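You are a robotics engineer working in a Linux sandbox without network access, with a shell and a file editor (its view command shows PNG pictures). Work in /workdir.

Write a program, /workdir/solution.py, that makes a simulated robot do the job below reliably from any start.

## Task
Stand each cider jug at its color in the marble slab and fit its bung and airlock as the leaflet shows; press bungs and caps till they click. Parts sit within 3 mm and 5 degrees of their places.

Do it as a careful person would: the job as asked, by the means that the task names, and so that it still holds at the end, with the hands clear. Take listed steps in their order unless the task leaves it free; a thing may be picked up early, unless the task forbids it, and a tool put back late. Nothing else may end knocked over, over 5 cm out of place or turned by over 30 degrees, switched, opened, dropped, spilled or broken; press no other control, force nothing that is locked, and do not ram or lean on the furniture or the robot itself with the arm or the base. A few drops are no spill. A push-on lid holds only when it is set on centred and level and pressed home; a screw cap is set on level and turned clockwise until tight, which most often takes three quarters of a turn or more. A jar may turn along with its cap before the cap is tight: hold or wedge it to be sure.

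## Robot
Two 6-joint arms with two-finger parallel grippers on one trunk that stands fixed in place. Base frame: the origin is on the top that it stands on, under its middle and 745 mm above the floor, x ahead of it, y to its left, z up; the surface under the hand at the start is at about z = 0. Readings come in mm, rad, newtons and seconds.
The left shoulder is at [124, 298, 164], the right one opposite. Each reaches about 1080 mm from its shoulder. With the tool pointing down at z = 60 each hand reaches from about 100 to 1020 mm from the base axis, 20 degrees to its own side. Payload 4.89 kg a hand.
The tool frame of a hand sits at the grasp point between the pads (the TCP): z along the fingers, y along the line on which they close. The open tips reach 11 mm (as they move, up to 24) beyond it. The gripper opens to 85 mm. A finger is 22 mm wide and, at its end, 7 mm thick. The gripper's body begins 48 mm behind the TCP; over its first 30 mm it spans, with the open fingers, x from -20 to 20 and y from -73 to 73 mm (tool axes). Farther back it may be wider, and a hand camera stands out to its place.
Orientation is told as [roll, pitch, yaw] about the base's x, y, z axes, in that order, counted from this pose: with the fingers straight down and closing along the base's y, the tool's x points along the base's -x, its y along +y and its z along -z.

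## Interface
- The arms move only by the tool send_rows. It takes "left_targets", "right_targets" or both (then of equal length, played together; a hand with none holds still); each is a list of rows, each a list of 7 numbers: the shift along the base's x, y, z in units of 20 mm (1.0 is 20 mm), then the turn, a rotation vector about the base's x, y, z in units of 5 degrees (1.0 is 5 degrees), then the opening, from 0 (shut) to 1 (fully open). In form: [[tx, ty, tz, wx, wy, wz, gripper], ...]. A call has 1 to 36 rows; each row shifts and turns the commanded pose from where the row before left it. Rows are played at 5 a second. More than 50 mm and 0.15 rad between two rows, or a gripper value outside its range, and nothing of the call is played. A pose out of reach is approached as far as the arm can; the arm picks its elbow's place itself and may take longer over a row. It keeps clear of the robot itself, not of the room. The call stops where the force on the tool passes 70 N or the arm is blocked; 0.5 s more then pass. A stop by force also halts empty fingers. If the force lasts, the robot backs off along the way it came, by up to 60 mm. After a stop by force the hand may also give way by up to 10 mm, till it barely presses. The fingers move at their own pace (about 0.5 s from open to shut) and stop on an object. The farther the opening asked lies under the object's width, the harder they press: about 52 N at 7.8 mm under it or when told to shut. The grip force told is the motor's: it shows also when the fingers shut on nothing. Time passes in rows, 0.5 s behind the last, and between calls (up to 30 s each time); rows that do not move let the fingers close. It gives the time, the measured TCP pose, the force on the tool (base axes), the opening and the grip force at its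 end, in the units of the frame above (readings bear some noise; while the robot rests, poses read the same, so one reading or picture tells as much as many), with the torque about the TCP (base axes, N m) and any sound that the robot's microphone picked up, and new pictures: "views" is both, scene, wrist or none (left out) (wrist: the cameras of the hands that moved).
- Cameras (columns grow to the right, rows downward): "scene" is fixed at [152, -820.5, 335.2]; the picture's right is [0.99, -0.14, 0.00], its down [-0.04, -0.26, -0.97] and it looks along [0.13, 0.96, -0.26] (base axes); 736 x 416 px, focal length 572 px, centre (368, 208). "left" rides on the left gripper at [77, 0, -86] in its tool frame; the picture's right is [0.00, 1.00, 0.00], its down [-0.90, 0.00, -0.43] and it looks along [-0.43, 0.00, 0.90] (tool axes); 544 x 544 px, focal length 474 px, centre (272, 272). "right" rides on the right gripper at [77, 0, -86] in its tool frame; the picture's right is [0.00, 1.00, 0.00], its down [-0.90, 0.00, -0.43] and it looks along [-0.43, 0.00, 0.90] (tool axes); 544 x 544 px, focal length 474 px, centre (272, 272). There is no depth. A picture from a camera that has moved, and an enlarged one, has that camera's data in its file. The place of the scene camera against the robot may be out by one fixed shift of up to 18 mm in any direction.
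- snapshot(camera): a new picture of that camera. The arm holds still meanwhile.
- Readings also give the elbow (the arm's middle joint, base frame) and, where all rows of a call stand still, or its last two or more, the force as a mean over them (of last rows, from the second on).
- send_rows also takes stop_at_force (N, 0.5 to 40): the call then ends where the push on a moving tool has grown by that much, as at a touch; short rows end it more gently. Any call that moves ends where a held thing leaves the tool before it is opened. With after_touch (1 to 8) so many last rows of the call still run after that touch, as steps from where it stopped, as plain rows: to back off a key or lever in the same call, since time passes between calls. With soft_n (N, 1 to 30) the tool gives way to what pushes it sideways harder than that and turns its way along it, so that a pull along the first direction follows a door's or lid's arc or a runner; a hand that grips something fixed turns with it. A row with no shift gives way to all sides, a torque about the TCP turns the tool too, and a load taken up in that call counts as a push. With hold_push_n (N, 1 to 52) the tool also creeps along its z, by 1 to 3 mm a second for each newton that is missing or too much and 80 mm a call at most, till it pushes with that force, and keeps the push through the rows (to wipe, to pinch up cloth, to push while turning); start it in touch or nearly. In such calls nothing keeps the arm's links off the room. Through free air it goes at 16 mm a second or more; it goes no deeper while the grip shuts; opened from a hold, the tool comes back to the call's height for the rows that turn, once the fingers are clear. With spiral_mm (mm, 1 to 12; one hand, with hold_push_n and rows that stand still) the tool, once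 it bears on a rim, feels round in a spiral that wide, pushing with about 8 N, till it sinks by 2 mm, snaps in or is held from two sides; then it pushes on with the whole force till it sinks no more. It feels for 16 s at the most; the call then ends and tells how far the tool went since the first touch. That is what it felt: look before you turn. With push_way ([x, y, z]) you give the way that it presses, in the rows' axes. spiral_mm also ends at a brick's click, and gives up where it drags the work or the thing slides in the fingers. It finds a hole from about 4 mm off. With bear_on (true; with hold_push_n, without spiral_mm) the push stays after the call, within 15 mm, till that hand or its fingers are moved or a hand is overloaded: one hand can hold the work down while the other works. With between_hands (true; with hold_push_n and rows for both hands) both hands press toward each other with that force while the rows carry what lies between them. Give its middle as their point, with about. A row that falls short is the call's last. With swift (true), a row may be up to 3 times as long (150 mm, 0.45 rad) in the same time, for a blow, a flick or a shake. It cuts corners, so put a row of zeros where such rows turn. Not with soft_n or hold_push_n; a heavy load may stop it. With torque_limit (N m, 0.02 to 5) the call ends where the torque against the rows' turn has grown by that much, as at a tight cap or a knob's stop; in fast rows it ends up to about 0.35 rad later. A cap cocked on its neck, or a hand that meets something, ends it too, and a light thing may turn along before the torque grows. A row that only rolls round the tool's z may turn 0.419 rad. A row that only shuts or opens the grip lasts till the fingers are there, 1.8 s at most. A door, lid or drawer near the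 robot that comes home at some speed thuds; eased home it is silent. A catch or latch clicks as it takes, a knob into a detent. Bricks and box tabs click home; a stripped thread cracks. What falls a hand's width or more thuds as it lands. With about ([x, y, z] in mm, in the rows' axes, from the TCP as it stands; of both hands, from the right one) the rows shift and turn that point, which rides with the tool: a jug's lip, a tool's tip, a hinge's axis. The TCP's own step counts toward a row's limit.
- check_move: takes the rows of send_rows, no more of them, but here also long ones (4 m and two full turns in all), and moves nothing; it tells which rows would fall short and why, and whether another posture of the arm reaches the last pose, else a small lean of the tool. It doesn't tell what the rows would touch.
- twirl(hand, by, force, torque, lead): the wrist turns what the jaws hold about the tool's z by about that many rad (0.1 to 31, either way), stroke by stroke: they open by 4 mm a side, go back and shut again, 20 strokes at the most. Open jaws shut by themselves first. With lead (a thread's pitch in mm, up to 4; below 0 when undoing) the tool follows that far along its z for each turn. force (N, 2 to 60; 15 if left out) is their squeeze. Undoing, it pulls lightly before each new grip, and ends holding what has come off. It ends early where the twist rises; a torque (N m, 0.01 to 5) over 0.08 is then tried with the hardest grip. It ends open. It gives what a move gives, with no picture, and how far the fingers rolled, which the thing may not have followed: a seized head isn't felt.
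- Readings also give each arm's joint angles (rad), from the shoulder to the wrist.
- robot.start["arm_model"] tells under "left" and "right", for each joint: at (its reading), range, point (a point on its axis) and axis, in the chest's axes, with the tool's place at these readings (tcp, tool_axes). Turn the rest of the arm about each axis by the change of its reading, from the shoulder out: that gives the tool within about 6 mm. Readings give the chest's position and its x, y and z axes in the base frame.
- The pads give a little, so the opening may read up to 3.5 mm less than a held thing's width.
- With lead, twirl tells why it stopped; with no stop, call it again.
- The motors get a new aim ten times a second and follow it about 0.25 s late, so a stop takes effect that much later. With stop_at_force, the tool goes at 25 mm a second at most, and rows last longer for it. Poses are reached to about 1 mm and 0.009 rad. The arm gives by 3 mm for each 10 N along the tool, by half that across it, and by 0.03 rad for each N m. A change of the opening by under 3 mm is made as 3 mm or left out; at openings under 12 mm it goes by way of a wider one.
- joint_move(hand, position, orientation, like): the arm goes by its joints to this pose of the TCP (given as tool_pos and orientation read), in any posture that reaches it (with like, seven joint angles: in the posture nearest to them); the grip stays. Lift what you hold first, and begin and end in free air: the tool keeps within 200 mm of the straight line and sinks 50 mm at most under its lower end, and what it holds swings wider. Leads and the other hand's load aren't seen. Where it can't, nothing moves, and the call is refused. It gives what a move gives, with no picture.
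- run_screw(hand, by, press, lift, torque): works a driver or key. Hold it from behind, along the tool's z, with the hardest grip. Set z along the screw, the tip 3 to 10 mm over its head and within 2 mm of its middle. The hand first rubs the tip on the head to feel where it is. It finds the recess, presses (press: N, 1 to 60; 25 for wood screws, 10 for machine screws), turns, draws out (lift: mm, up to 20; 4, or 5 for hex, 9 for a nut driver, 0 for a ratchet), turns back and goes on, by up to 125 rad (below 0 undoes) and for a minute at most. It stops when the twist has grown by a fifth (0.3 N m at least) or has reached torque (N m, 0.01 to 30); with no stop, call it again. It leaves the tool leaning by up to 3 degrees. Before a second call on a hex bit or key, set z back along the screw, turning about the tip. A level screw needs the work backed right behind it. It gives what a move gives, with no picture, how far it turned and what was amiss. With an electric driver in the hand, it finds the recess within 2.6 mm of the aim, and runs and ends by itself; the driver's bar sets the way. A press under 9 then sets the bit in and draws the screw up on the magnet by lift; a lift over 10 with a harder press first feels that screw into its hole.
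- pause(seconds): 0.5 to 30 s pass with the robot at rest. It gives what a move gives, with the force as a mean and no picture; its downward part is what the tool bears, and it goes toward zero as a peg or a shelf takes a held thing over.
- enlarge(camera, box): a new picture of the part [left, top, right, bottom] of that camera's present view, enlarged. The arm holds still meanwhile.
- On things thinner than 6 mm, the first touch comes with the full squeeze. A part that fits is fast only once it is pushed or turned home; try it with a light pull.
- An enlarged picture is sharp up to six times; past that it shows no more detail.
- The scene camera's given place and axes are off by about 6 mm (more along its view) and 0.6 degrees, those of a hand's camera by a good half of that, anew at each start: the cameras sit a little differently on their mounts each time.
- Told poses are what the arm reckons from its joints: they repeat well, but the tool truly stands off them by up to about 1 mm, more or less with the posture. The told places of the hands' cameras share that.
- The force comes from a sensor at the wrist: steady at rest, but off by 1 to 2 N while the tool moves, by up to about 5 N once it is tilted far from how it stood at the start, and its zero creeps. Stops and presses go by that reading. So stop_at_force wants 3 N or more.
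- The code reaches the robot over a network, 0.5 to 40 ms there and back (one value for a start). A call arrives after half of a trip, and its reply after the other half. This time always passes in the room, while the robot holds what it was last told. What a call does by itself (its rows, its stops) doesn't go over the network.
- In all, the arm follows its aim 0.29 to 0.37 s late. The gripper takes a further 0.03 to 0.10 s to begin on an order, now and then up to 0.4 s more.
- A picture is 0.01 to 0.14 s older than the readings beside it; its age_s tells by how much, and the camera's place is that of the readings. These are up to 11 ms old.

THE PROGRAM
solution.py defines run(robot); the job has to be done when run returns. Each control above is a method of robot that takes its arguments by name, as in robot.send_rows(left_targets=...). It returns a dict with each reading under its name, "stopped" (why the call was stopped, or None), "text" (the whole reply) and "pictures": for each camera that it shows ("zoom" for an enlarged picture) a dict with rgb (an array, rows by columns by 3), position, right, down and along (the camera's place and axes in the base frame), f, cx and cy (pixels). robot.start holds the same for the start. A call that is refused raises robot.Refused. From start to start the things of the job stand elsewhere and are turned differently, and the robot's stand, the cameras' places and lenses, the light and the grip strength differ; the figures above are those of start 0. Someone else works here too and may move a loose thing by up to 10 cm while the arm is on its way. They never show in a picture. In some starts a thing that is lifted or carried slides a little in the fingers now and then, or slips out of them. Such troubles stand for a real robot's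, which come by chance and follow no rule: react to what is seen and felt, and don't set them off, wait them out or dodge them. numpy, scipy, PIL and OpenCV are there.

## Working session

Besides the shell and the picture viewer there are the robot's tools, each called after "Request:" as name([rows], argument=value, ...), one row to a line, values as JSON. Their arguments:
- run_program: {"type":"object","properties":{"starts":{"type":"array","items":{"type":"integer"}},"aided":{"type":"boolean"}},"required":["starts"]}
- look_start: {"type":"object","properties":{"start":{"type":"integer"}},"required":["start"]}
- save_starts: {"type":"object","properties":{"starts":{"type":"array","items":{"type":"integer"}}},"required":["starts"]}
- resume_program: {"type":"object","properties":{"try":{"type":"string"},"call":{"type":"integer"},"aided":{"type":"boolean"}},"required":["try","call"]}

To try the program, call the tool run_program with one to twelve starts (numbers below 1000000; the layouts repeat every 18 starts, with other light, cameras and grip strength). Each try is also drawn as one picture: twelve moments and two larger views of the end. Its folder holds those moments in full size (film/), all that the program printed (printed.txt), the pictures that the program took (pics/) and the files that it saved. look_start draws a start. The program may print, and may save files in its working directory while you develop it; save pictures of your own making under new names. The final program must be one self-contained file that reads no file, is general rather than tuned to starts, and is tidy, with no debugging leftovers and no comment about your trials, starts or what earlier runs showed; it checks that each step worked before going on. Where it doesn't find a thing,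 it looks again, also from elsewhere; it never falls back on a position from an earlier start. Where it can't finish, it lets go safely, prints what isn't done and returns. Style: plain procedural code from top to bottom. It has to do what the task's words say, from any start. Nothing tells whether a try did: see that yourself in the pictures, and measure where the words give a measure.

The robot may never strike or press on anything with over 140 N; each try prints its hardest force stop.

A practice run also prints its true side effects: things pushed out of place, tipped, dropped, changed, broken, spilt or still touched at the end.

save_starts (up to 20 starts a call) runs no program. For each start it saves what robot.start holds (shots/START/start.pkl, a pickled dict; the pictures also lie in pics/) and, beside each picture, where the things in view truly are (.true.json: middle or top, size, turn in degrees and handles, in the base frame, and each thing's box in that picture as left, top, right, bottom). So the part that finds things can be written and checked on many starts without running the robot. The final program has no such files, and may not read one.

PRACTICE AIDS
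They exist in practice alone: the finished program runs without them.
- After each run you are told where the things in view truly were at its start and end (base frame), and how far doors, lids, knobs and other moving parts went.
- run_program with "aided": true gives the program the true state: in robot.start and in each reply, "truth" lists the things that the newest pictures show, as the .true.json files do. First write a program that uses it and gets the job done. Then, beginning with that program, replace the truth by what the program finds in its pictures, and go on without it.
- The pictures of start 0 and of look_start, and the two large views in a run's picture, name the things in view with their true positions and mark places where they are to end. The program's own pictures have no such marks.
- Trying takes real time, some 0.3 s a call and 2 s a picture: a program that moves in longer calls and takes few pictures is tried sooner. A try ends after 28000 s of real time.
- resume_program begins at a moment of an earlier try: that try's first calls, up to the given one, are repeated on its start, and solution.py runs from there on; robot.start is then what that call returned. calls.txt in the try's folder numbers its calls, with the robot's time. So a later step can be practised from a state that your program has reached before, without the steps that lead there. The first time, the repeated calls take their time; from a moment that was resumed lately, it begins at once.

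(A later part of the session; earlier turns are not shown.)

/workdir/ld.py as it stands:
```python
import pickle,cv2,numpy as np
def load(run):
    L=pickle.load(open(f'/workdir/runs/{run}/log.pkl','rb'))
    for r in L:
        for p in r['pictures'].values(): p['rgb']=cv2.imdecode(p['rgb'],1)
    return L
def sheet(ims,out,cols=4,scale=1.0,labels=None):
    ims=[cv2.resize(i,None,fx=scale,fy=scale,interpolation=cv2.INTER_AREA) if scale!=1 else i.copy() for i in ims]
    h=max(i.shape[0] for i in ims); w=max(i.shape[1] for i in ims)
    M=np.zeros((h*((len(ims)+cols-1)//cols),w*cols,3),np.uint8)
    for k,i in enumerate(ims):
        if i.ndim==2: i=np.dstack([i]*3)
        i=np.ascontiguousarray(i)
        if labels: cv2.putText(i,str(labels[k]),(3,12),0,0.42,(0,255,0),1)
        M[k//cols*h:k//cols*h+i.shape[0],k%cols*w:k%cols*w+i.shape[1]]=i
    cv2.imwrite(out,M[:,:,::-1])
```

Request:
run_program(starts=[9], aided=true)

```text
start 9: the program ran to its end; ended at 16 s after 159 calls; force stops 0; side effects: none; picture: runs/014_start9/film.png
truly, at the start (base frame, mm): marble jug slab middle [337.0, 189.0, 9.0], turned -94.0 degrees; brown stoneware jug middle [368.0, -47.0, 83.0], turned -55.0 degrees; airlock chamber middle [267.0, -23.0, 55.0], turned -90.0 degrees; airlock float middle [367.0, -151.0, 31.0], turned -90.0 degrees; blue stoneware jug middle [363.0, 535.0, 83.0], turned -50.0 degrees; airlock float middle [372.0, 431.0, 31.0], turned -85.0 degrees; rubber bung middle [267.0, -86.0, 46.0], turned -90.0 degrees; airlock cap middle [272.0, -159.0, 18.0], turned -90.0 degrees; rubber bung middle [267.0, 486.0, 46.0], turned -85.0 degrees; airlock cap middle [278.0, 414.0, 18.0], turned -85.0 degrees; airlock leaflet middle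 [591.0, 203.0, 133.0], turned -81.0 degrees; brown jug board middle [322.0, -91.0, 24.0], turned -90.0 degrees
truly, at the end (base frame, mm): marble jug slab middle [337.0, 189.0, 9.0], turned -94.0 degrees; brown stoneware jug middle [368.0, -47.0, 83.0], turned -55.0 degrees; airlock chamber middle [267.0, -23.0, 55.0], turned -90.0 degrees; airlock float middle [367.0, -151.0, 31.0], turned -90.0 degrees; blue stoneware jug middle [363.0, 535.0, 83.0], turned -50.0 degrees; airlock chamber middle [261.0, 549.0, 55.0], turned -85.0 degrees; airlock float middle [372.0, 431.0, 31.0], turned -85.0 degrees; rubber bung middle [267.0, -86.0, 46.0], turned -90.0 degrees; airlock cap middle [272.0, -159.0, 18.0], turned -90.0 degrees; rubber bung middle [267.0, 486.0, 46.0], turned -85.0 degrees; airlock cap middle [278.0, 414.0, 18.0], turned -85.0 degrees; brown jug board middle [322.0, -91.0, 24.0], turned -90.0 degrees; airlock leaflet middle [591.0, 203.0, 133.0], turned -81.0 degrees; blue jug board middle [322.0, 486.0, 24.0], turned -85.0 degrees
```

```bash
cd /workdir; cat runs/014*/out.txt
```

```text
left [268, 344, 36] 0 JJJBBBBBBBB
left [268, 344, 36] 10 JJJ........
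left [268, 344, 36] 20 JJJ........
left [262, 420, 36] 0 JJJJBBBBBBB
left [262, 420, 36] 10 JJJJ.......
left [262, 420, 36] 20 JJJJ.......
left [262, 440, 93] 0 JJJJBBBBBBB
left [262, 440, 93] 10 JJJJ.......
left [262, 440, 93] 20 JJJJ.......
left [255, 490, 73] 0 JJJJJ..B.BB
left [255, 490, 73] 10 JJJJ.......
left [255, 490, 73] 20 JJJJ.......
right [268, 344, 36] OOO
right [262, 420, 36] OOO
right [262, 440, 93] OOO
right [255, 490, 73] OOO
right [265, 560, 93] OOO
right [380, 540, 160] xOx
right [380, 430, 60] JJJ
```

```bash
cd /workdir
python3 -c "
from ld import *
L=load('012_start1')
ims=[];lab=[]
for r in L[16:]:
    if r['hand']==('left' if r['tag'].split()[0] in('bung','float') else 'right') and 'over' != r['tag'].split()[-1]:
        ims.append(r['pictures'][r['hand']]['rgb']); lab.append(r['tag'])
ims.insert(3,ims[0]*0); lab.insert(3,'')
sheet(ims,'/tmp/a.png',6,0.6,lab)
"
```

```text
(no output)
```

View /tmp/a.png

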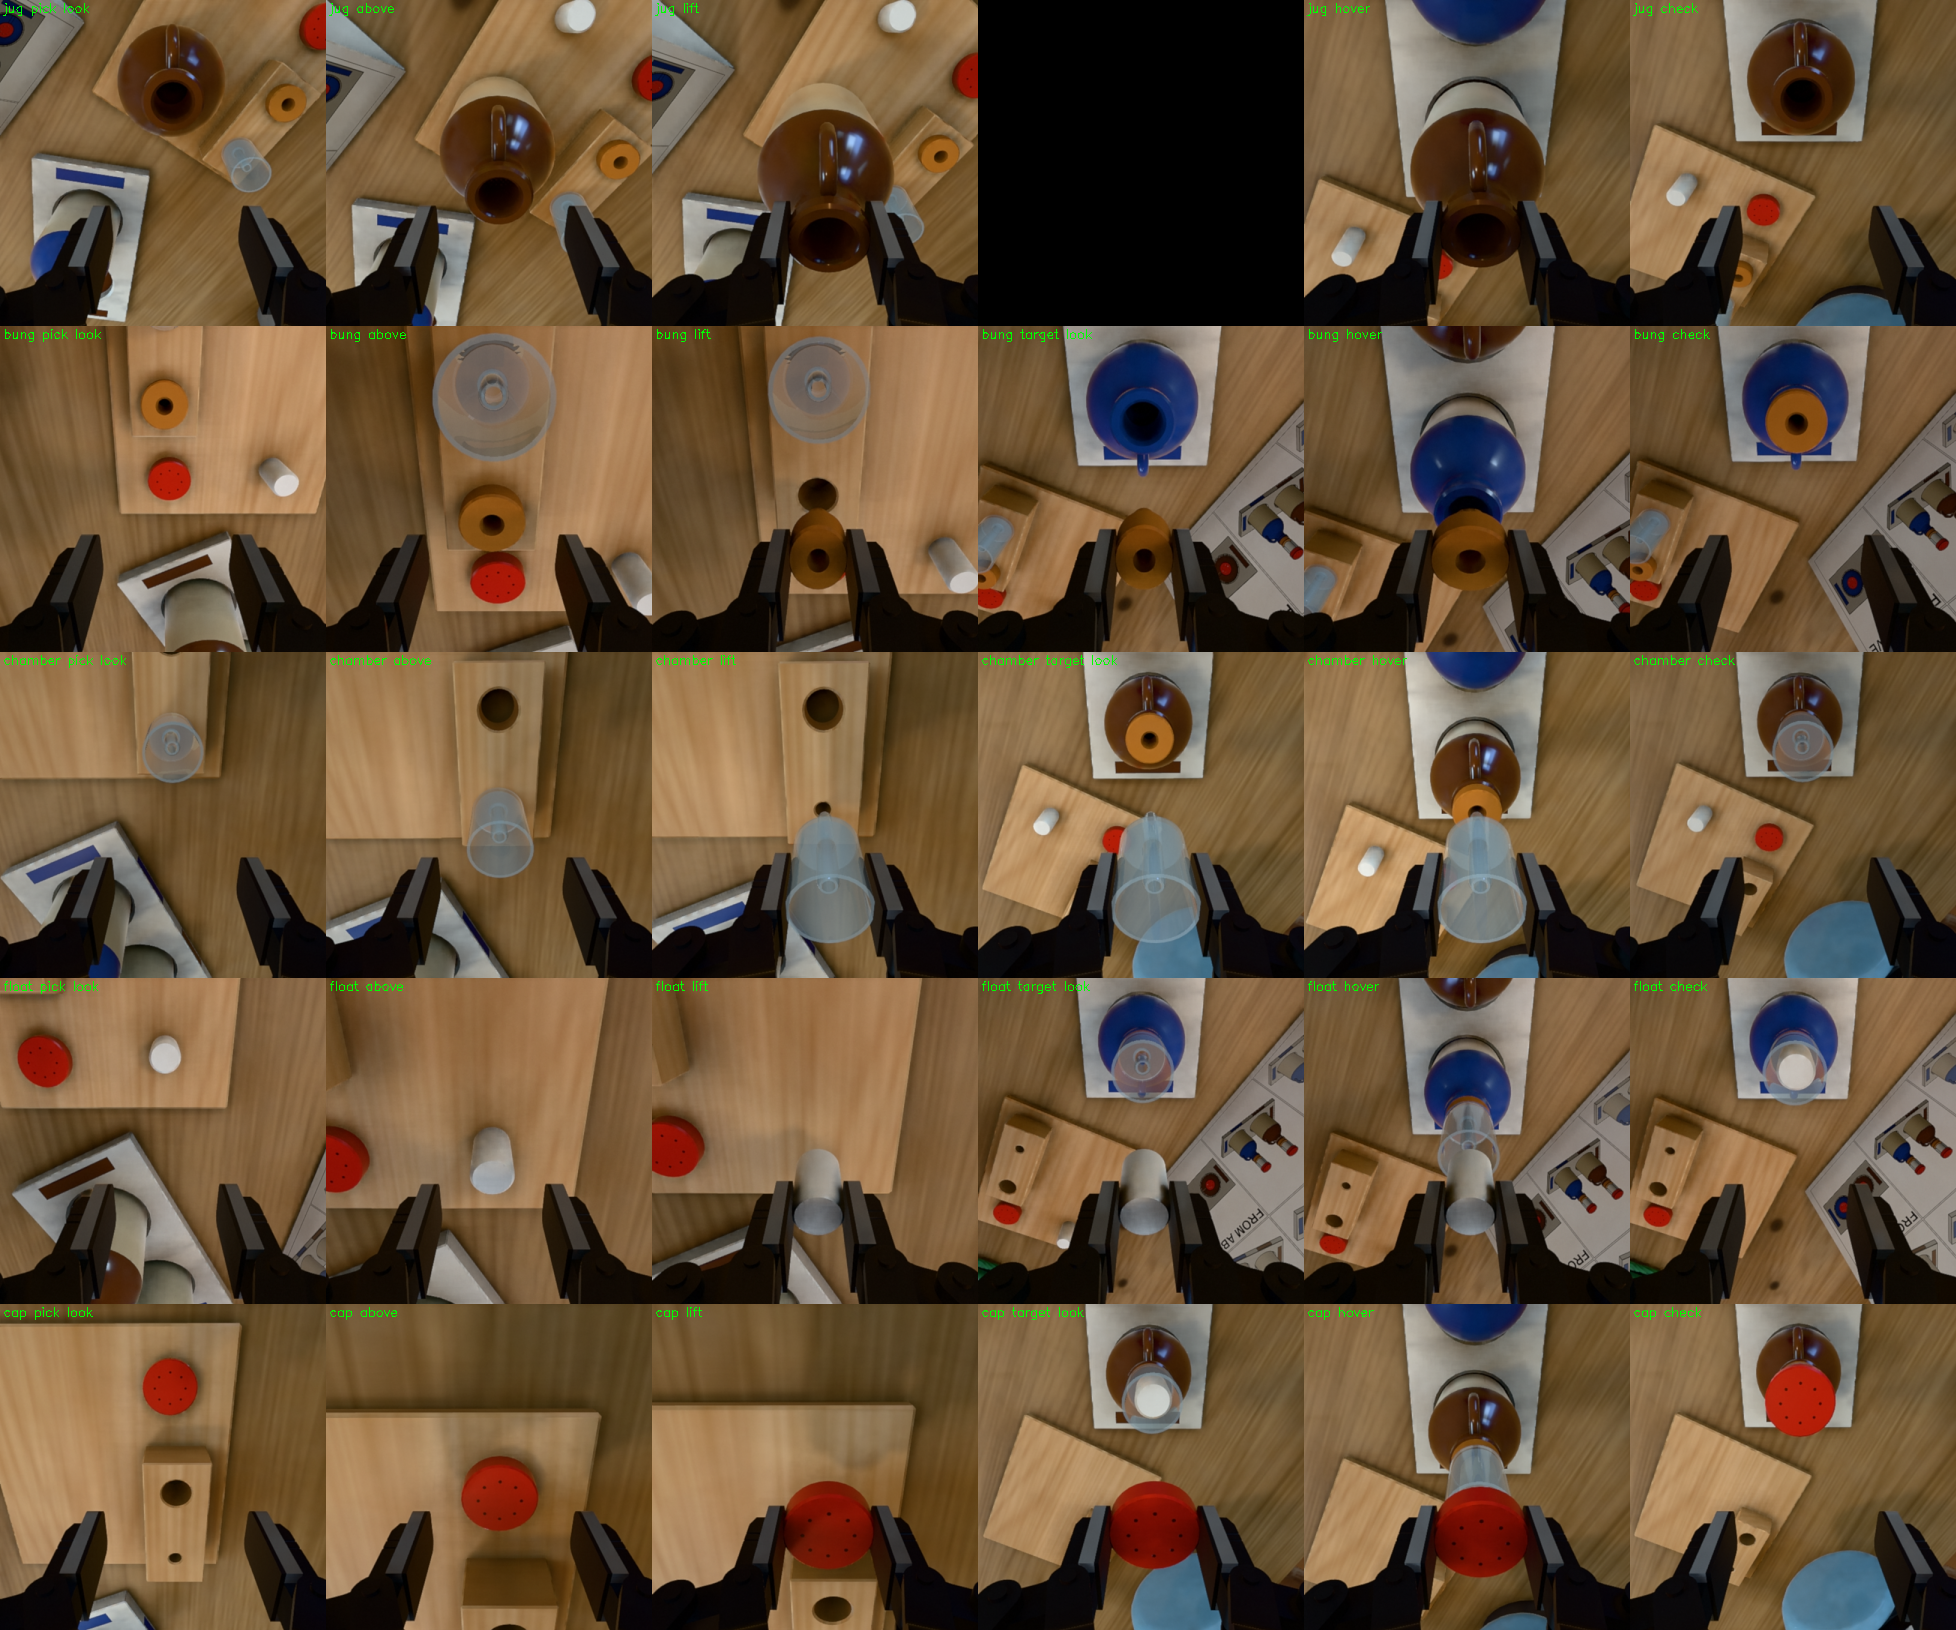

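```bash
cd /workdir; grep -h -E "SLID|LOST|MOVED" runs/012_start*/printed.txt | cut -c1-220; grep -c . runs/012_start*/printed.txt; cat runs/012_start2/printed.txt | grep -E "bung" | cut -c1-170 | head -14
```

```text
SLID 100.8 right jug over [ 0.4 -0.6 -3.2] ('brown stoneware jug', [305.0, 111.0, 249.0], -63.0, 0, [178.0, 320.0]) 115.0
SLID 103.8 right jug hover [ 0.3 -1.1 -2.5] ('brown stoneware jug', [305.0, 110.0, 99.0], -63.0, 0, [28.0, 170.0])
SLID 330.6 left cap over [-0.4 -0.1  3.8] ('airlock cap', [351.0, 12.0, 285.0], -65.0, 0, [279.0, 291.0]) -65.0
SLID 334.2 left cap hover [-0.4  0.   4.7] ('airlock cap', [352.0, 11.0, 225.0], -65.0, 0, [219.0, 231.0])
SLID 370.8 right cap hover [ 0.3 -1.   4.8] ('airlock cap', [305.0, 112.0, 225.0], -65.0, 0, [219.0, 231.0])
SLID 203.2 left chamber lift [ 0.   6.6 -1. ] ('airlock chamber', [265.0, 439.0, 99.0], -87.0, 0, [58.0, 140.0]) -87.0
SLID 207.8 left chamber over [-4.2 21.1  8.8] ('airlock chamber', [321.0, 50.0, 156.0], -90.0, 38, [111.0, 200.0]) -79.0
SLID 211.2 left chamber hover [-4.7 21.2  8.4] ('airlock chamber', [324.0, 39.0, 177.0], -91.0, 38, [133.0, 221.0])
SLID 270.4 left float over [-0.2  0.2  1.8] ('airlock float', [325.0, 33.0, 271.0], -101.0, 0, [252.0, 290.0]) -79.0
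[295.1] right float LOST: p [383.7, -296.1, 100.2] F [0.1, 0.4, -0.7] w 18.0 0.1 True
[378.9] right cap LOST: p [290.0, -310.9, 76.0] F [0.2, 0.1, -1.2] w 31.9 0.0 False
SLID 103.9 right jug hover [ 0.3 -1.1 -6.5] ('brown stoneware jug', [290.0, 160.0, 95.0], -110.0, 0, [24.0, 166.0])
SLID 270.9 left float over [ 0.  -0.1  1.3] ('airlock float', [259.0, 55.0, 272.0], -125.0, 0, [253.0, 290.0]) -106.0
[325.8] left cap LOST: p [282.0, 355.6, 91.2] F [-0.1, -0.5, -0.5] w 32.0 0.0 False
[342.5] left cap LOST: p [282.2, 355.6, 91.5] F [-0.4, -0.1, -0.6] w 32.0 0.1 False
[359.2] left cap LOST: p [281.2, 355.4, 91.4] F [-0.3, -0.3, -0.5] w 32.0 0.1 False
[312.9] left cap LOST: p [268.1, 343.6, 99.1] F [-0.5, 0.0, -0.7] w 31.9 0.0 False
[329.3] left cap LOST: p [268.1, 343.1, 99.1] F [-0.6, 0.5, -0.6] w 31.9 0.0 False
[345.6] left cap LOST: p [268.3, 344.0, 99.8] F [-0.4, 0.4, -0.3] w 31.9 0.0 False
runs/012_start1/printed.txt:47
runs/012_start2/printed.txt:40
runs/012_start3/printed.txt:80
runs/012_start4/printed.txt:53
runs/012_start5/printed.txt:51
runs/012_start6/printed.txt:42
[120.9] left bung grip: p [262.9, 346.4, 74.7] F [-0.3, 0.3, 2.8] w 25.2 25.2 False
[133.0] left bung touch (seat z 173.7): p [280.8, 9.1, 182.5] F [1.2, 0.2, -4.2] w 32.8 70.7 True
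[135.3] left bung push 15: p [280.7, 9.0, 179.2] F [1.3, -0.5, 0.3] w 32.8 70.5 True
[138.5] left bung push 25: p [281.1, 8.4, 174.0] F [1.2, -0.4, 1.4] w 32.8 70.8 True
     ('rubber bung', [281.0, 9.0, 146.0], -80.0, 0, [132.0, 160.0])
[156.8] right bung grip: p [272.5, -228.5, 74.3] F [-0.8, 0.2, 3.3] w 24.8 25.3 False
[168.8] right bung touch (seat z 173.7): p [259.8, 119.1, 185.0] F [-0.5, 0.7, -0.8] w 32.8 70.6 True
[170.8] right bung push 15: p [259.9, 118.7, 181.2] F [-0.7, 0.7, -6.1] w 32.8 70.2 True
[173.8] right bung push 25: p [259.9, 119.0, 178.6] F [-0.2, 0.5, 1.3] w 32.8 70.5 True
[176.9] right bung push 35: p [260.0, 119.4, 177.3] F [0.4, 1.6, 1.3] w 32.8 70.1 True
     ('rubber bung', [260.0, 119.0, 150.0], -80.0, 1, [136.0, 164.0])
```

```bash
cd /workdir; cat > aided3.py <<'E'
import numpy as np, cv2, pickle
from scipy.spatial.transform import Rotation as Rot
R0=np.diag([-1.,1.,-1.])
S={}; C={}; LOG=[]
F=open('out.txt','w')
def say(*a): print(*a,file=F,flush=True)
def pose(h):
    r=S['r']
    return np.array(r[h+'_tool_pos'],float), Rot.from_euler('xyz',r[h+'_orientation']).as_matrix()@R0
def ori(yaw=0,pitch=0):
    return (Rot.from_euler('z',yaw,degrees=True)*Rot.from_euler('y',pitch,degrees=True)).as_matrix()@R0
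def go(robot,h,p,R,g=1,step=40,tag=None,rest=0,**kw):
    p0,Ra=C[h]; p=np.array(p,float); d=p-p0
    w=Rot.from_matrix(R@Ra.T).as_rotvec()
    n=int(max(1,np.ceil(np.linalg.norm(d)/step),np.ceil(np.linalg.norm(w)/0.14)))
    rows=[[*map(float,d/n/20),*map(float,np.degrees(w)/n/5),float(g)]]*n+[[0,0,0,0,0,0,float(g)]]*(rest+(1 if tag else 0))
    while rows:
        r=S['r']=robot.send_rows(**{h+'_targets':rows[:36]},views='wrist' if tag and len(rows)<=36 else 'none',**kw)
        rows=rows[36:]
        extra=[l[:90] for l in r['text'].split('\n') if not l.startswith(('left_','right_','chest','t:','left joints','right joints')) and 'as much as was asked' not in l]
        if extra: say(f"   !! [{r['t']}]",extra, r[h+'_tool_pos'],r[h+'_gripper_width'])
        if r['stopped']: break
    q,Q=pose(h)
    if r['stopped'] and 'now the measured' in r['stopped']: C[h]=(q,Q)
    elif r['stopped']:
        t=np.clip((q-p0)@d/max(d@d,1e-9),0,1); C[h]=(p0+t*d,Rot.from_rotvec(w*t).as_matrix()@Ra)
    elif 'stop_at_force' in kw or abs(r[h+'_ft_force'][2])>10: C[h]=(p,R)
    else: C[h]=(p+0.25*(q-p),R)
    if tag and r['pictures']:
        LOG.append({**r,'tag':tag,'hand':h})
    return r
def reach(robot,h,path):
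    p0,Ra=C[h]; rows=[]
    for p,R in path:
        p=np.array(p,float); rows.append([*map(float,(p-p0)/20),*map(float,Rot.from_matrix(R@Ra.T).as_rotvec(degrees=True)/5),0.7]); p0,Ra=p,R
    return 'every row is in reach' in robot.check_move(**{h+'_targets':rows})['text']
def brief(tag,r,h):
    say(f"[{r['t']:.1f}] {h} {tag}: p",r[h+'_tool_pos'],'F',r[h+'_ft_force'],'w',r[h+'_gripper_width'],r[h+'_finger_force'],bool(r['stopped']))
def find(r,name,near):
    c=[t for t in r.get('truth',[]) if name in t['name']]
    return min(c,key=lambda t:np.hypot(*(np.array(t['centre'][:2])-near[:2]))) if c else None
def st(t): return t and (t['name'],t['centre'],t['yaw'],t['tilt'],t['foot_top_z'])
def uv(a): return np.array([np.cos(np.radians(a)),np.sin(np.radians(a))])
def look(robot,h,xy,ztop,yaw,g,tag,depth=160,lat=35):
    return go(robot,h,[*(np.array(xy[:2])+uv(yaw)*(77-lat)),ztop+depth-86],ori(yaw),g,tag=tag)
TIP={'jug':22.8,'bung':23.2,'chamber':22.8,'float':23.7,'cap':22.2}
W={'jug':35,'bung':33,'chamber':34,'float':22,'cap':40}
GRIP={'jug':16,'bung':9.5,'chamber':25,'float':12,'cap':9.5}
SQ={'jug':9,'bung':12,'cap':8,'chamber':5,'float':5}
def run(robot):
    try: job(robot)
    finally:
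        for r in LOG:
            r['pictures']={k:{**p,'rgb':cv2.imencode('.png',p['rgb'])[1]} for k,p in r['pictures'].items()}
        pickle.dump(LOG,open('log.pkl','wb'))
def job(robot):
    S['r']=robot.start
    home={'left':np.array([330,560,330.]),'right':np.array([330,-400,330.])}
    col={'left':'blue','right':'brown'}; flip={'left':0,'right':180}; sg={'left':-1,'right':1}
    for h in home:
        C[h]=pose(h); p,R=C[h]; go(robot,h,[p[0],p[1],360],R)
    things={}
    for h,y in (('right',-180),('left',410)):
        r=go(robot,h,[350,y,360],ori(0,25.5),tag='board')
        b=things[h,'board']=find(r,col[h]+' jug board',np.array([325,y]))
        for n in ('jug','bung','chamber','float','cap'):
            things[h,n]=find(r,'stoneware' if n=='jug' else n,np.array(b['centre']))
        r=go(robot,h,[330,100,360],ori(0,25.5),tag='slab')
        slab=find(r,'slab',np.array([300,90]))
        for z,yaw in ((300,-45),(200,45),(300,135)):
            go(robot,h,[*slab['centre'][:2],z],ori(sg[h]*yaw),tag='cal')
        go(robot,h,[*slab['centre'][:2],330],ori(0))
        go(robot,h,home[h],ori(0))
    for n in ('jug','bung','chamber','float','cap'):
        for h in ('left','right'):
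          for attempt in range(3):
            nm='stoneware' if n=='jug' else n
            t=things[h,n]
            g0=(W[n]+22)/85
            yl=t['yaw']+flip[h] if n=='jug' else 0
            go(robot,h,[*t['centre'][:2],300],ori(yl),g0)
            for k in range(3):
                r=look(robot,h,t['centre'],t['foot_top_z'][1],yl,g0,n+' pick look',depth=160 if n in('jug','chamber') else 200)
                t2=find(r,nm,np.array(t['centre']))
                if t2 is None or np.hypot(*(np.array(t2['centre'])-t['centre'])[:2])>150:
                    say('NOT IN VIEW',st(t)); r=look(robot,h,t['centre'],t['foot_top_z'][1],yl,g0,n+' wide look',depth=380,lat=77); t2=find(r,nm,np.array(t['centre']))
                moved=np.hypot(*(np.array(t2['centre'])-t['centre'])[:2])>2
                if moved: say('MOVED',r['t'],st(t),st(t2))
                t=t2
                if not moved: break
            c=np.array(t['centre'][:2]); top=t['foot_top_z'][1]
            if n=='jug': c=c-uv(t['yaw'])
            zup=max(pose(h)[0][2],top+50)
            for off,lean in [(flip[h],0),(180-flip[h],0)] if n=='jug' else [(o,l) for l in (0,4,8,12,16,20) for o in (45,135)]:
                yaw=t['yaw']+off; L=np.radians(lean)
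                # TCP relative to the part's top
                back=TIP[n]-GRIP[n]
                d=lambda y:np.array([*(uv(y)*(TIP[n]-4)*np.sin(L)),TIP[n]*np.cos(L)-GRIP[n]+min(11*np.sin(L),1.5)])
                pg=np.array([*c,top])+d(yaw)
                if reach(robot,h,[([*pg[:2],zup],ori(yaw,lean)),(pg,ori(yaw,lean))]): break
            else: say('UNREACHABLE',st(t)); break
            if lean: say('LEAN',h,st(t),off,lean)
            go(robot,h,[*pg[:2],zup],ori(yaw,lean),g0)
            r=go(robot,h,[*pg[:2],top+40],ori(yaw,lean),g0,tag=n+' above')
            t2=find(r,nm,c)
            if t2 is None or np.hypot(*(np.array(t2['centre'])-t['centre'])[:2])>2:
                say('MOVED late',r['t'],st(t),st(t2)); things[h,n]=t2 or t; go(robot,h,[*c,300],ori(yaw,lean),g0); go(robot,h,[*c,300],ori(0),g0); continue
            r=go(robot,h,pg,ori(yaw,lean),g0,stop_at_force=8)
            if r['stopped']: brief(n+' down',r,h)
            g=max(0,(W[n]-SQ[n])/85)
            r=go(robot,h,pg,ori(yaw,lean),g,rest=2,tag=n+' grip'); brief(n+' grip',r,h)
            u=uv(slab['yaw']); q=np.array(slab['centre'][:2])+u*(55 if h=='left' else -55)
            yaw2=slab['yaw']+off
            zc=330 if n=='jug' else 300
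            lost=False
            def inhand(r,y,tag):
                t2=find(r,nm,np.array(r[h+'_tool_pos']))
                o=np.array([*(np.array(t2['centre'][:2])-(uv(t2['yaw']) if n=='jug' else 0)),t2['foot_top_z'][1]])+d(y)-r[h+'_tool_pos']
                if np.abs(o).max()>1.8 or t2['tilt']>1 or abs(t2['yaw']-y+off)>2:
                    say('SLID',r['t'],h,n,tag,'fwd,side,up',np.round([o[:2]@uv(y),o[:2]@uv(y+90),o[2]],1),'tilt',t2['tilt'],'dyaw',t2['yaw']-y+off,'w',r[h+'_gripper_width'],r[h+'_finger_force']); return o,t2['yaw']-y+off
                return np.zeros(3),0
            for p,y,step,tag in ((pg+[0,0,45],yaw,15,'lift'),([*pg[:2],zc],yaw,30,None),([*q,zc],yaw2,30,'over')):
                r=go(robot,h,p,ori(y,lean),g,step=step,tag=tag and n+' '+tag)
                if r[h+'_finger_force']<3 or r['stopped']: lost=True; break
                inhand(r,y,tag)
            if not lost:
                s2=find(r,'slab',q)
                if s2 and s2['centre']!=slab['centre']: say('SLAB moved',st(slab),st(s2)); slab=s2
                q=np.array(slab['centre'][:2])+uv(slab['yaw'])*(55 if h=='left' else -55)
                if n!='jug':
                    j=find(r,col[h]+' stoneware',q)
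                    q=np.array(j['centre'][:2])-uv(j['yaw'])
                    lip=j['foot_top_z'][1]
                    ztop={'bung':lip,'chamber':lip+12,'float':lip+60,'cap':lip+60}[n]
                    seat={'bung':lip+12,'chamber':lip+60,'float':lip+60+GRIP[n]+1.5,'cap':lip+63}[n]
                    r=look(robot,h,q,ztop,yaw2,g,n+' target look',depth={'chamber':200,'float':165}.get(n,160))
                else: seat=148
                ps=np.array([*q,seat])+d(yaw2)
                clear={'jug':25,'bung':22,'chamber':40,'float':34,'cap':15}[n]
                R2=ori(yaw2,lean)
                if not r['stopped']: r=go(robot,h,ps+[0,0,clear+10],R2,g,step=25)
                if not r['stopped']: r=go(robot,h,ps+[0,0,clear],R2,g,tag=n+' hover')
                lost=r[h+'_finger_force']<3 or r['stopped']
            if lost:
                brief(n+' LOST',r,h); p,R=pose(h); say('    ',st(find(r,nm,p)))
                r=go(robot,h,p,R,g0,rest=5,tag='lost'); say('    ',st(find(r,nm,p)))
                go(robot,h,[p[0],p[1],360],R,g0)
                r=go(robot,h,[p[0]+30,p[1],360],ori(0,25.5),g0,tag='lost wide'); t2=find(r,nm,p); say('    ',st(t2))
                if t2 is None or t2['tilt']>5: return
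                things[h,n]=t2; continue
            o,dy=inhand(r,yaw2,'hover')
            if o.any():
                ps=ps-o; R2=ori(yaw2-dy,lean)
                go(robot,h,ps+[0,0,clear],R2,g)
            r=go(robot,h,ps-[0,0,0 if n=='float' else 6],R2,g,step=3,stop_at_force=10 if n=='bung' else 6); brief(n+' touch (seat z %.1f)'%ps[2],r,h)
            r=go(robot,h,*C[h],g0,rest=2)
            go(robot,h,C[h][0]+[0,0,35],R2,g0,step=20)
            if n in('bung','cap'):
                R2=ori(yaw2)
                r=go(robot,h,[*q,seat+23.7+25],R2,0,rest=2,tag=n+' set'); say('    ',st(find(r,nm,q)))
                r=go(robot,h,[*q,seat+23.7-3],R2,0,step=3,stop_at_force=5); brief(n+' tip touch (seat z %.1f)'%(seat+23.7),r,h)
                for k in range(14):
                    r=go(robot,h,C[h][0]-[0,0,2.5],R2,0); 
                    if 'snap' in r['text'] or r['stopped'] or abs(r[h+'_ft_force'][2])>56: break
                brief(n+' pressed %d'%k,r,h)
                go(robot,h,[*q,seat+23.7+25],R2,0)
            r=look(robot,h,q,{'float':208}.get(n,seat),yaw2,g0,n+' check'); say('    ',st(find(r,nm,q)),slab['yaw'])
            p,R=pose(h)
            go(robot,h,[p[0],p[1],330],ori(yaw2),g0)
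            go(robot,h,home[h],ori(0),g0)
            break
E
cp aided3.py solution.py
```

```text
(no output)
```

Request:
run_program(starts=[4,7,9], aided=true)

```text
start 4: the program ran to its end; ended at 419 s after 258 calls; force stops 1, the hardest at 70 N; side effects: none; picture: runs/015_start4/film.png
truly, at the start (base frame, mm): marble jug slab middle [274.0, 108.0, 9.0], turned -106.0 degrees; brown stoneware jug middle [370.0, -146.0, 83.0], turned -55.0 degrees; airlock chamber middle [270.0, -122.0, 55.0], turned -90.0 degrees; airlock float middle [370.0, -250.0, 31.0], turned -90.0 degrees; blue stoneware jug middle [380.0, 466.0, 83.0], turned -56.0 degrees; airlock chamber middle [280.0, 492.0, 55.0], turned -91.0 degrees; airlock float middle [377.0, 362.0, 31.0], turned -91.0 degrees; rubber bung middle [270.0, -185.0, 46.0], turned -90.0 degrees; airlock cap middle [275.0, -258.0, 18.0], turned -90.0 degrees; rubber bung middle [279.0, 429.0, 46.0], turned -91.0 degrees; airlock cap middle [282.0, 356.0, 18.0], turned -91.0 degrees; airlock leaflet middle [594.0, 145.0, 133.0], turned -96.0 degrees; brown jug board middle [325.0, -190.0, 24.0], turned -90.0 degrees
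truly, at the end (base frame, mm): marble jug slab middle [274.0, 108.0, 9.0], turned -106.0 degrees; brown stoneware jug middle [290.0, 160.0, 77.0], turned -106.0 degrees; airlock chamber middle [290.0, 161.0, 167.0], turned -106.0 degrees; airlock float middle [291.0, 162.0, 182.0], turned -106.0 degrees; blue stoneware jug middle [261.0, 55.0, 77.0], turned -107.0 degrees; airlock chamber middle [261.0, 56.0, 167.0], turned -106.0 degrees; airlock float middle [262.0, 56.0, 182.0], turned -107.0 degrees; rubber bung middle [290.0, 161.0, 146.0], turned -106.0 degrees; airlock cap middle [290.0, 161.0, 205.0], turned -106.0 degrees; rubber bung middle [261.0, 56.0, 146.0], turned -106.0 degrees; airlock cap middle [261.0, 56.0, 205.0], turned -107.0 degrees; small green t-shirt middle [317.0, -476.0, 32.0], its own corners (two of the hem, then the upper outer ends) [[241.0, -481.0, 2.0], [311.0, -473.0, 1.0], [370.0, -570.0, 1.0], [264.0, -406.0, 1.0]], the middle of its top edge [409.0, -502.0, 2.0], 20% lying open; blue jug board middle [334.0, 423.0, 24.0], turned -91.0 degrees; brown jug board middle [325.0, -190.0, 24.0], turned -90.0 degrees

start 7: the program ran to its end; ended at 400 s after 237 calls; force stops 0; side effects: none; picture: runs/015_start7/film.png
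truly, at the start (base frame, mm): marble jug slab middle [279.0, 100.0, 9.0], turned -66.0 degrees; brown stoneware jug middle [370.0, -146.0, 83.0], turned -55.0 degrees; airlock chamber middle [270.0, -122.0, 55.0], turned -90.0 degrees; airlock float middle [370.0, -250.0, 31.0], turned -90.0 degrees; blue stoneware jug middle [368.0, 443.0, 83.0], turned -54.0 degrees; airlock float middle [369.0, 339.0, 31.0], turned -89.0 degrees; rubber bung middle [270.0, -185.0, 46.0], turned -90.0 degrees; airlock cap middle [275.0, -258.0, 18.0], turned -90.0 degrees; airlock cap middle [274.0, 329.0, 18.0], turned -89.0 degrees; airlock leaflet middle [588.0, 3.0, 133.0], turned -97.0 degrees; brown jug board middle [325.0, -190.0, 24.0], turned -90.0 degrees
truly, at the end (base frame, mm): marble jug slab middle [279.0, 100.0, 9.0], turned -66.0 degrees; brown stoneware jug middle [257.0, 153.0, 77.0], turned -66.0 degrees; blue stoneware jug middle [302.0, 50.0, 77.0], turned -66.0 degrees; airlock chamber middle [302.0, 50.0, 167.0], turned -66.0 degrees; airlock cap middle [257.0, 154.0, 205.0], turned -67.0 degrees; rubber bung middle [302.0, 51.0, 146.0], turned -66.0 degrees; airlock cap middle [302.0, 50.0, 205.0], turned -66.0 degrees; small green t-shirt middle [317.0, -476.0, 32.0], its own corners (two of the hem, then the upper outer ends) [[241.0, -481.0, 2.0], [311.0, -473.0, 1.0], [370.0, -570.0, 1.0], [264.0, -406.0, 1.0]], the middle of its top edge [409.0, -502.0, 2.0], 20% lying open; blue jug board middle [323.0, 398.0, 24.0], turned -89.0 degrees; brown jug board middle [325.0, -190.0, 24.0], turned -90.0 degrees

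start 9: the program ran to its end; ended at 399 s after 248 calls; force stops 0; side effects: none; picture: runs/015_start9/film.png
truly, at the start (base frame, mm): marble jug slab middle [337.0, 189.0, 9.0], turned -94.0 degrees; brown stoneware jug middle [368.0, -47.0, 83.0], turned -55.0 degrees; airlock chamber middle [267.0, -23.0, 55.0], turned -90.0 degrees; airlock float middle [367.0, -151.0, 31.0], turned -90.0 degrees; blue stoneware jug middle [363.0, 535.0, 83.0], turned -50.0 degrees; airlock float middle [372.0, 431.0, 31.0], turned -85.0 degrees; rubber bung middle [267.0, -86.0, 46.0], turned -90.0 degrees; airlock cap middle [272.0, -159.0, 18.0], turned -90.0 degrees; rubber bung middle [267.0, 486.0, 46.0], turned -85.0 degrees; airlock cap middle [278.0, 414.0, 18.0], turned -85.0 degrees; airlock leaflet middle [591.0, 203.0, 133.0], turned -81.0 degrees; brown jug board middle [322.0, -91.0, 24.0], turned -90.0 degrees
truly, at the end (base frame, mm): marble jug slab middle [337.0, 189.0, 9.0], turned -94.0 degrees; brown stoneware jug middle [341.0, 245.0, 77.0], turned -94.0 degrees; airlock chamber middle [341.0, 246.0, 167.0], turned -94.0 degrees; airlock float middle [340.0, 248.0, 182.0], turned -95.0 degrees; blue stoneware jug middle [332.0, 133.0, 77.0], turned -94.0 degrees; airlock chamber middle [333.0, 134.0, 167.0], turned -94.0 degrees; airlock float middle [332.0, 134.0, 182.0], turned -93.0 degrees; rubber bung middle [341.0, 245.0, 146.0], turned -94.0 degrees; airlock cap middle [341.0, 246.0, 205.0], turned -94.0 degrees; rubber bung middle [332.0, 134.0, 146.0], turned -94.0 degrees; airlock cap middle [333.0, 134.0, 205.0], turned -94.0 degrees; small green t-shirt middle [317.0, -376.0, 32.0], its own corners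 (two of the hem, then the upper outer ends) [[241.0, -381.0, 2.0], [311.0, -373.0, 1.0], [370.0, -470.0, 1.0], [264.0, -306.0, 1.0]], the middle of its top edge [409.0, -402.0, 2.0], 20% lying open; blue jug board middle [322.0, 487.0, 24.0], turned -85.0 degrees
```

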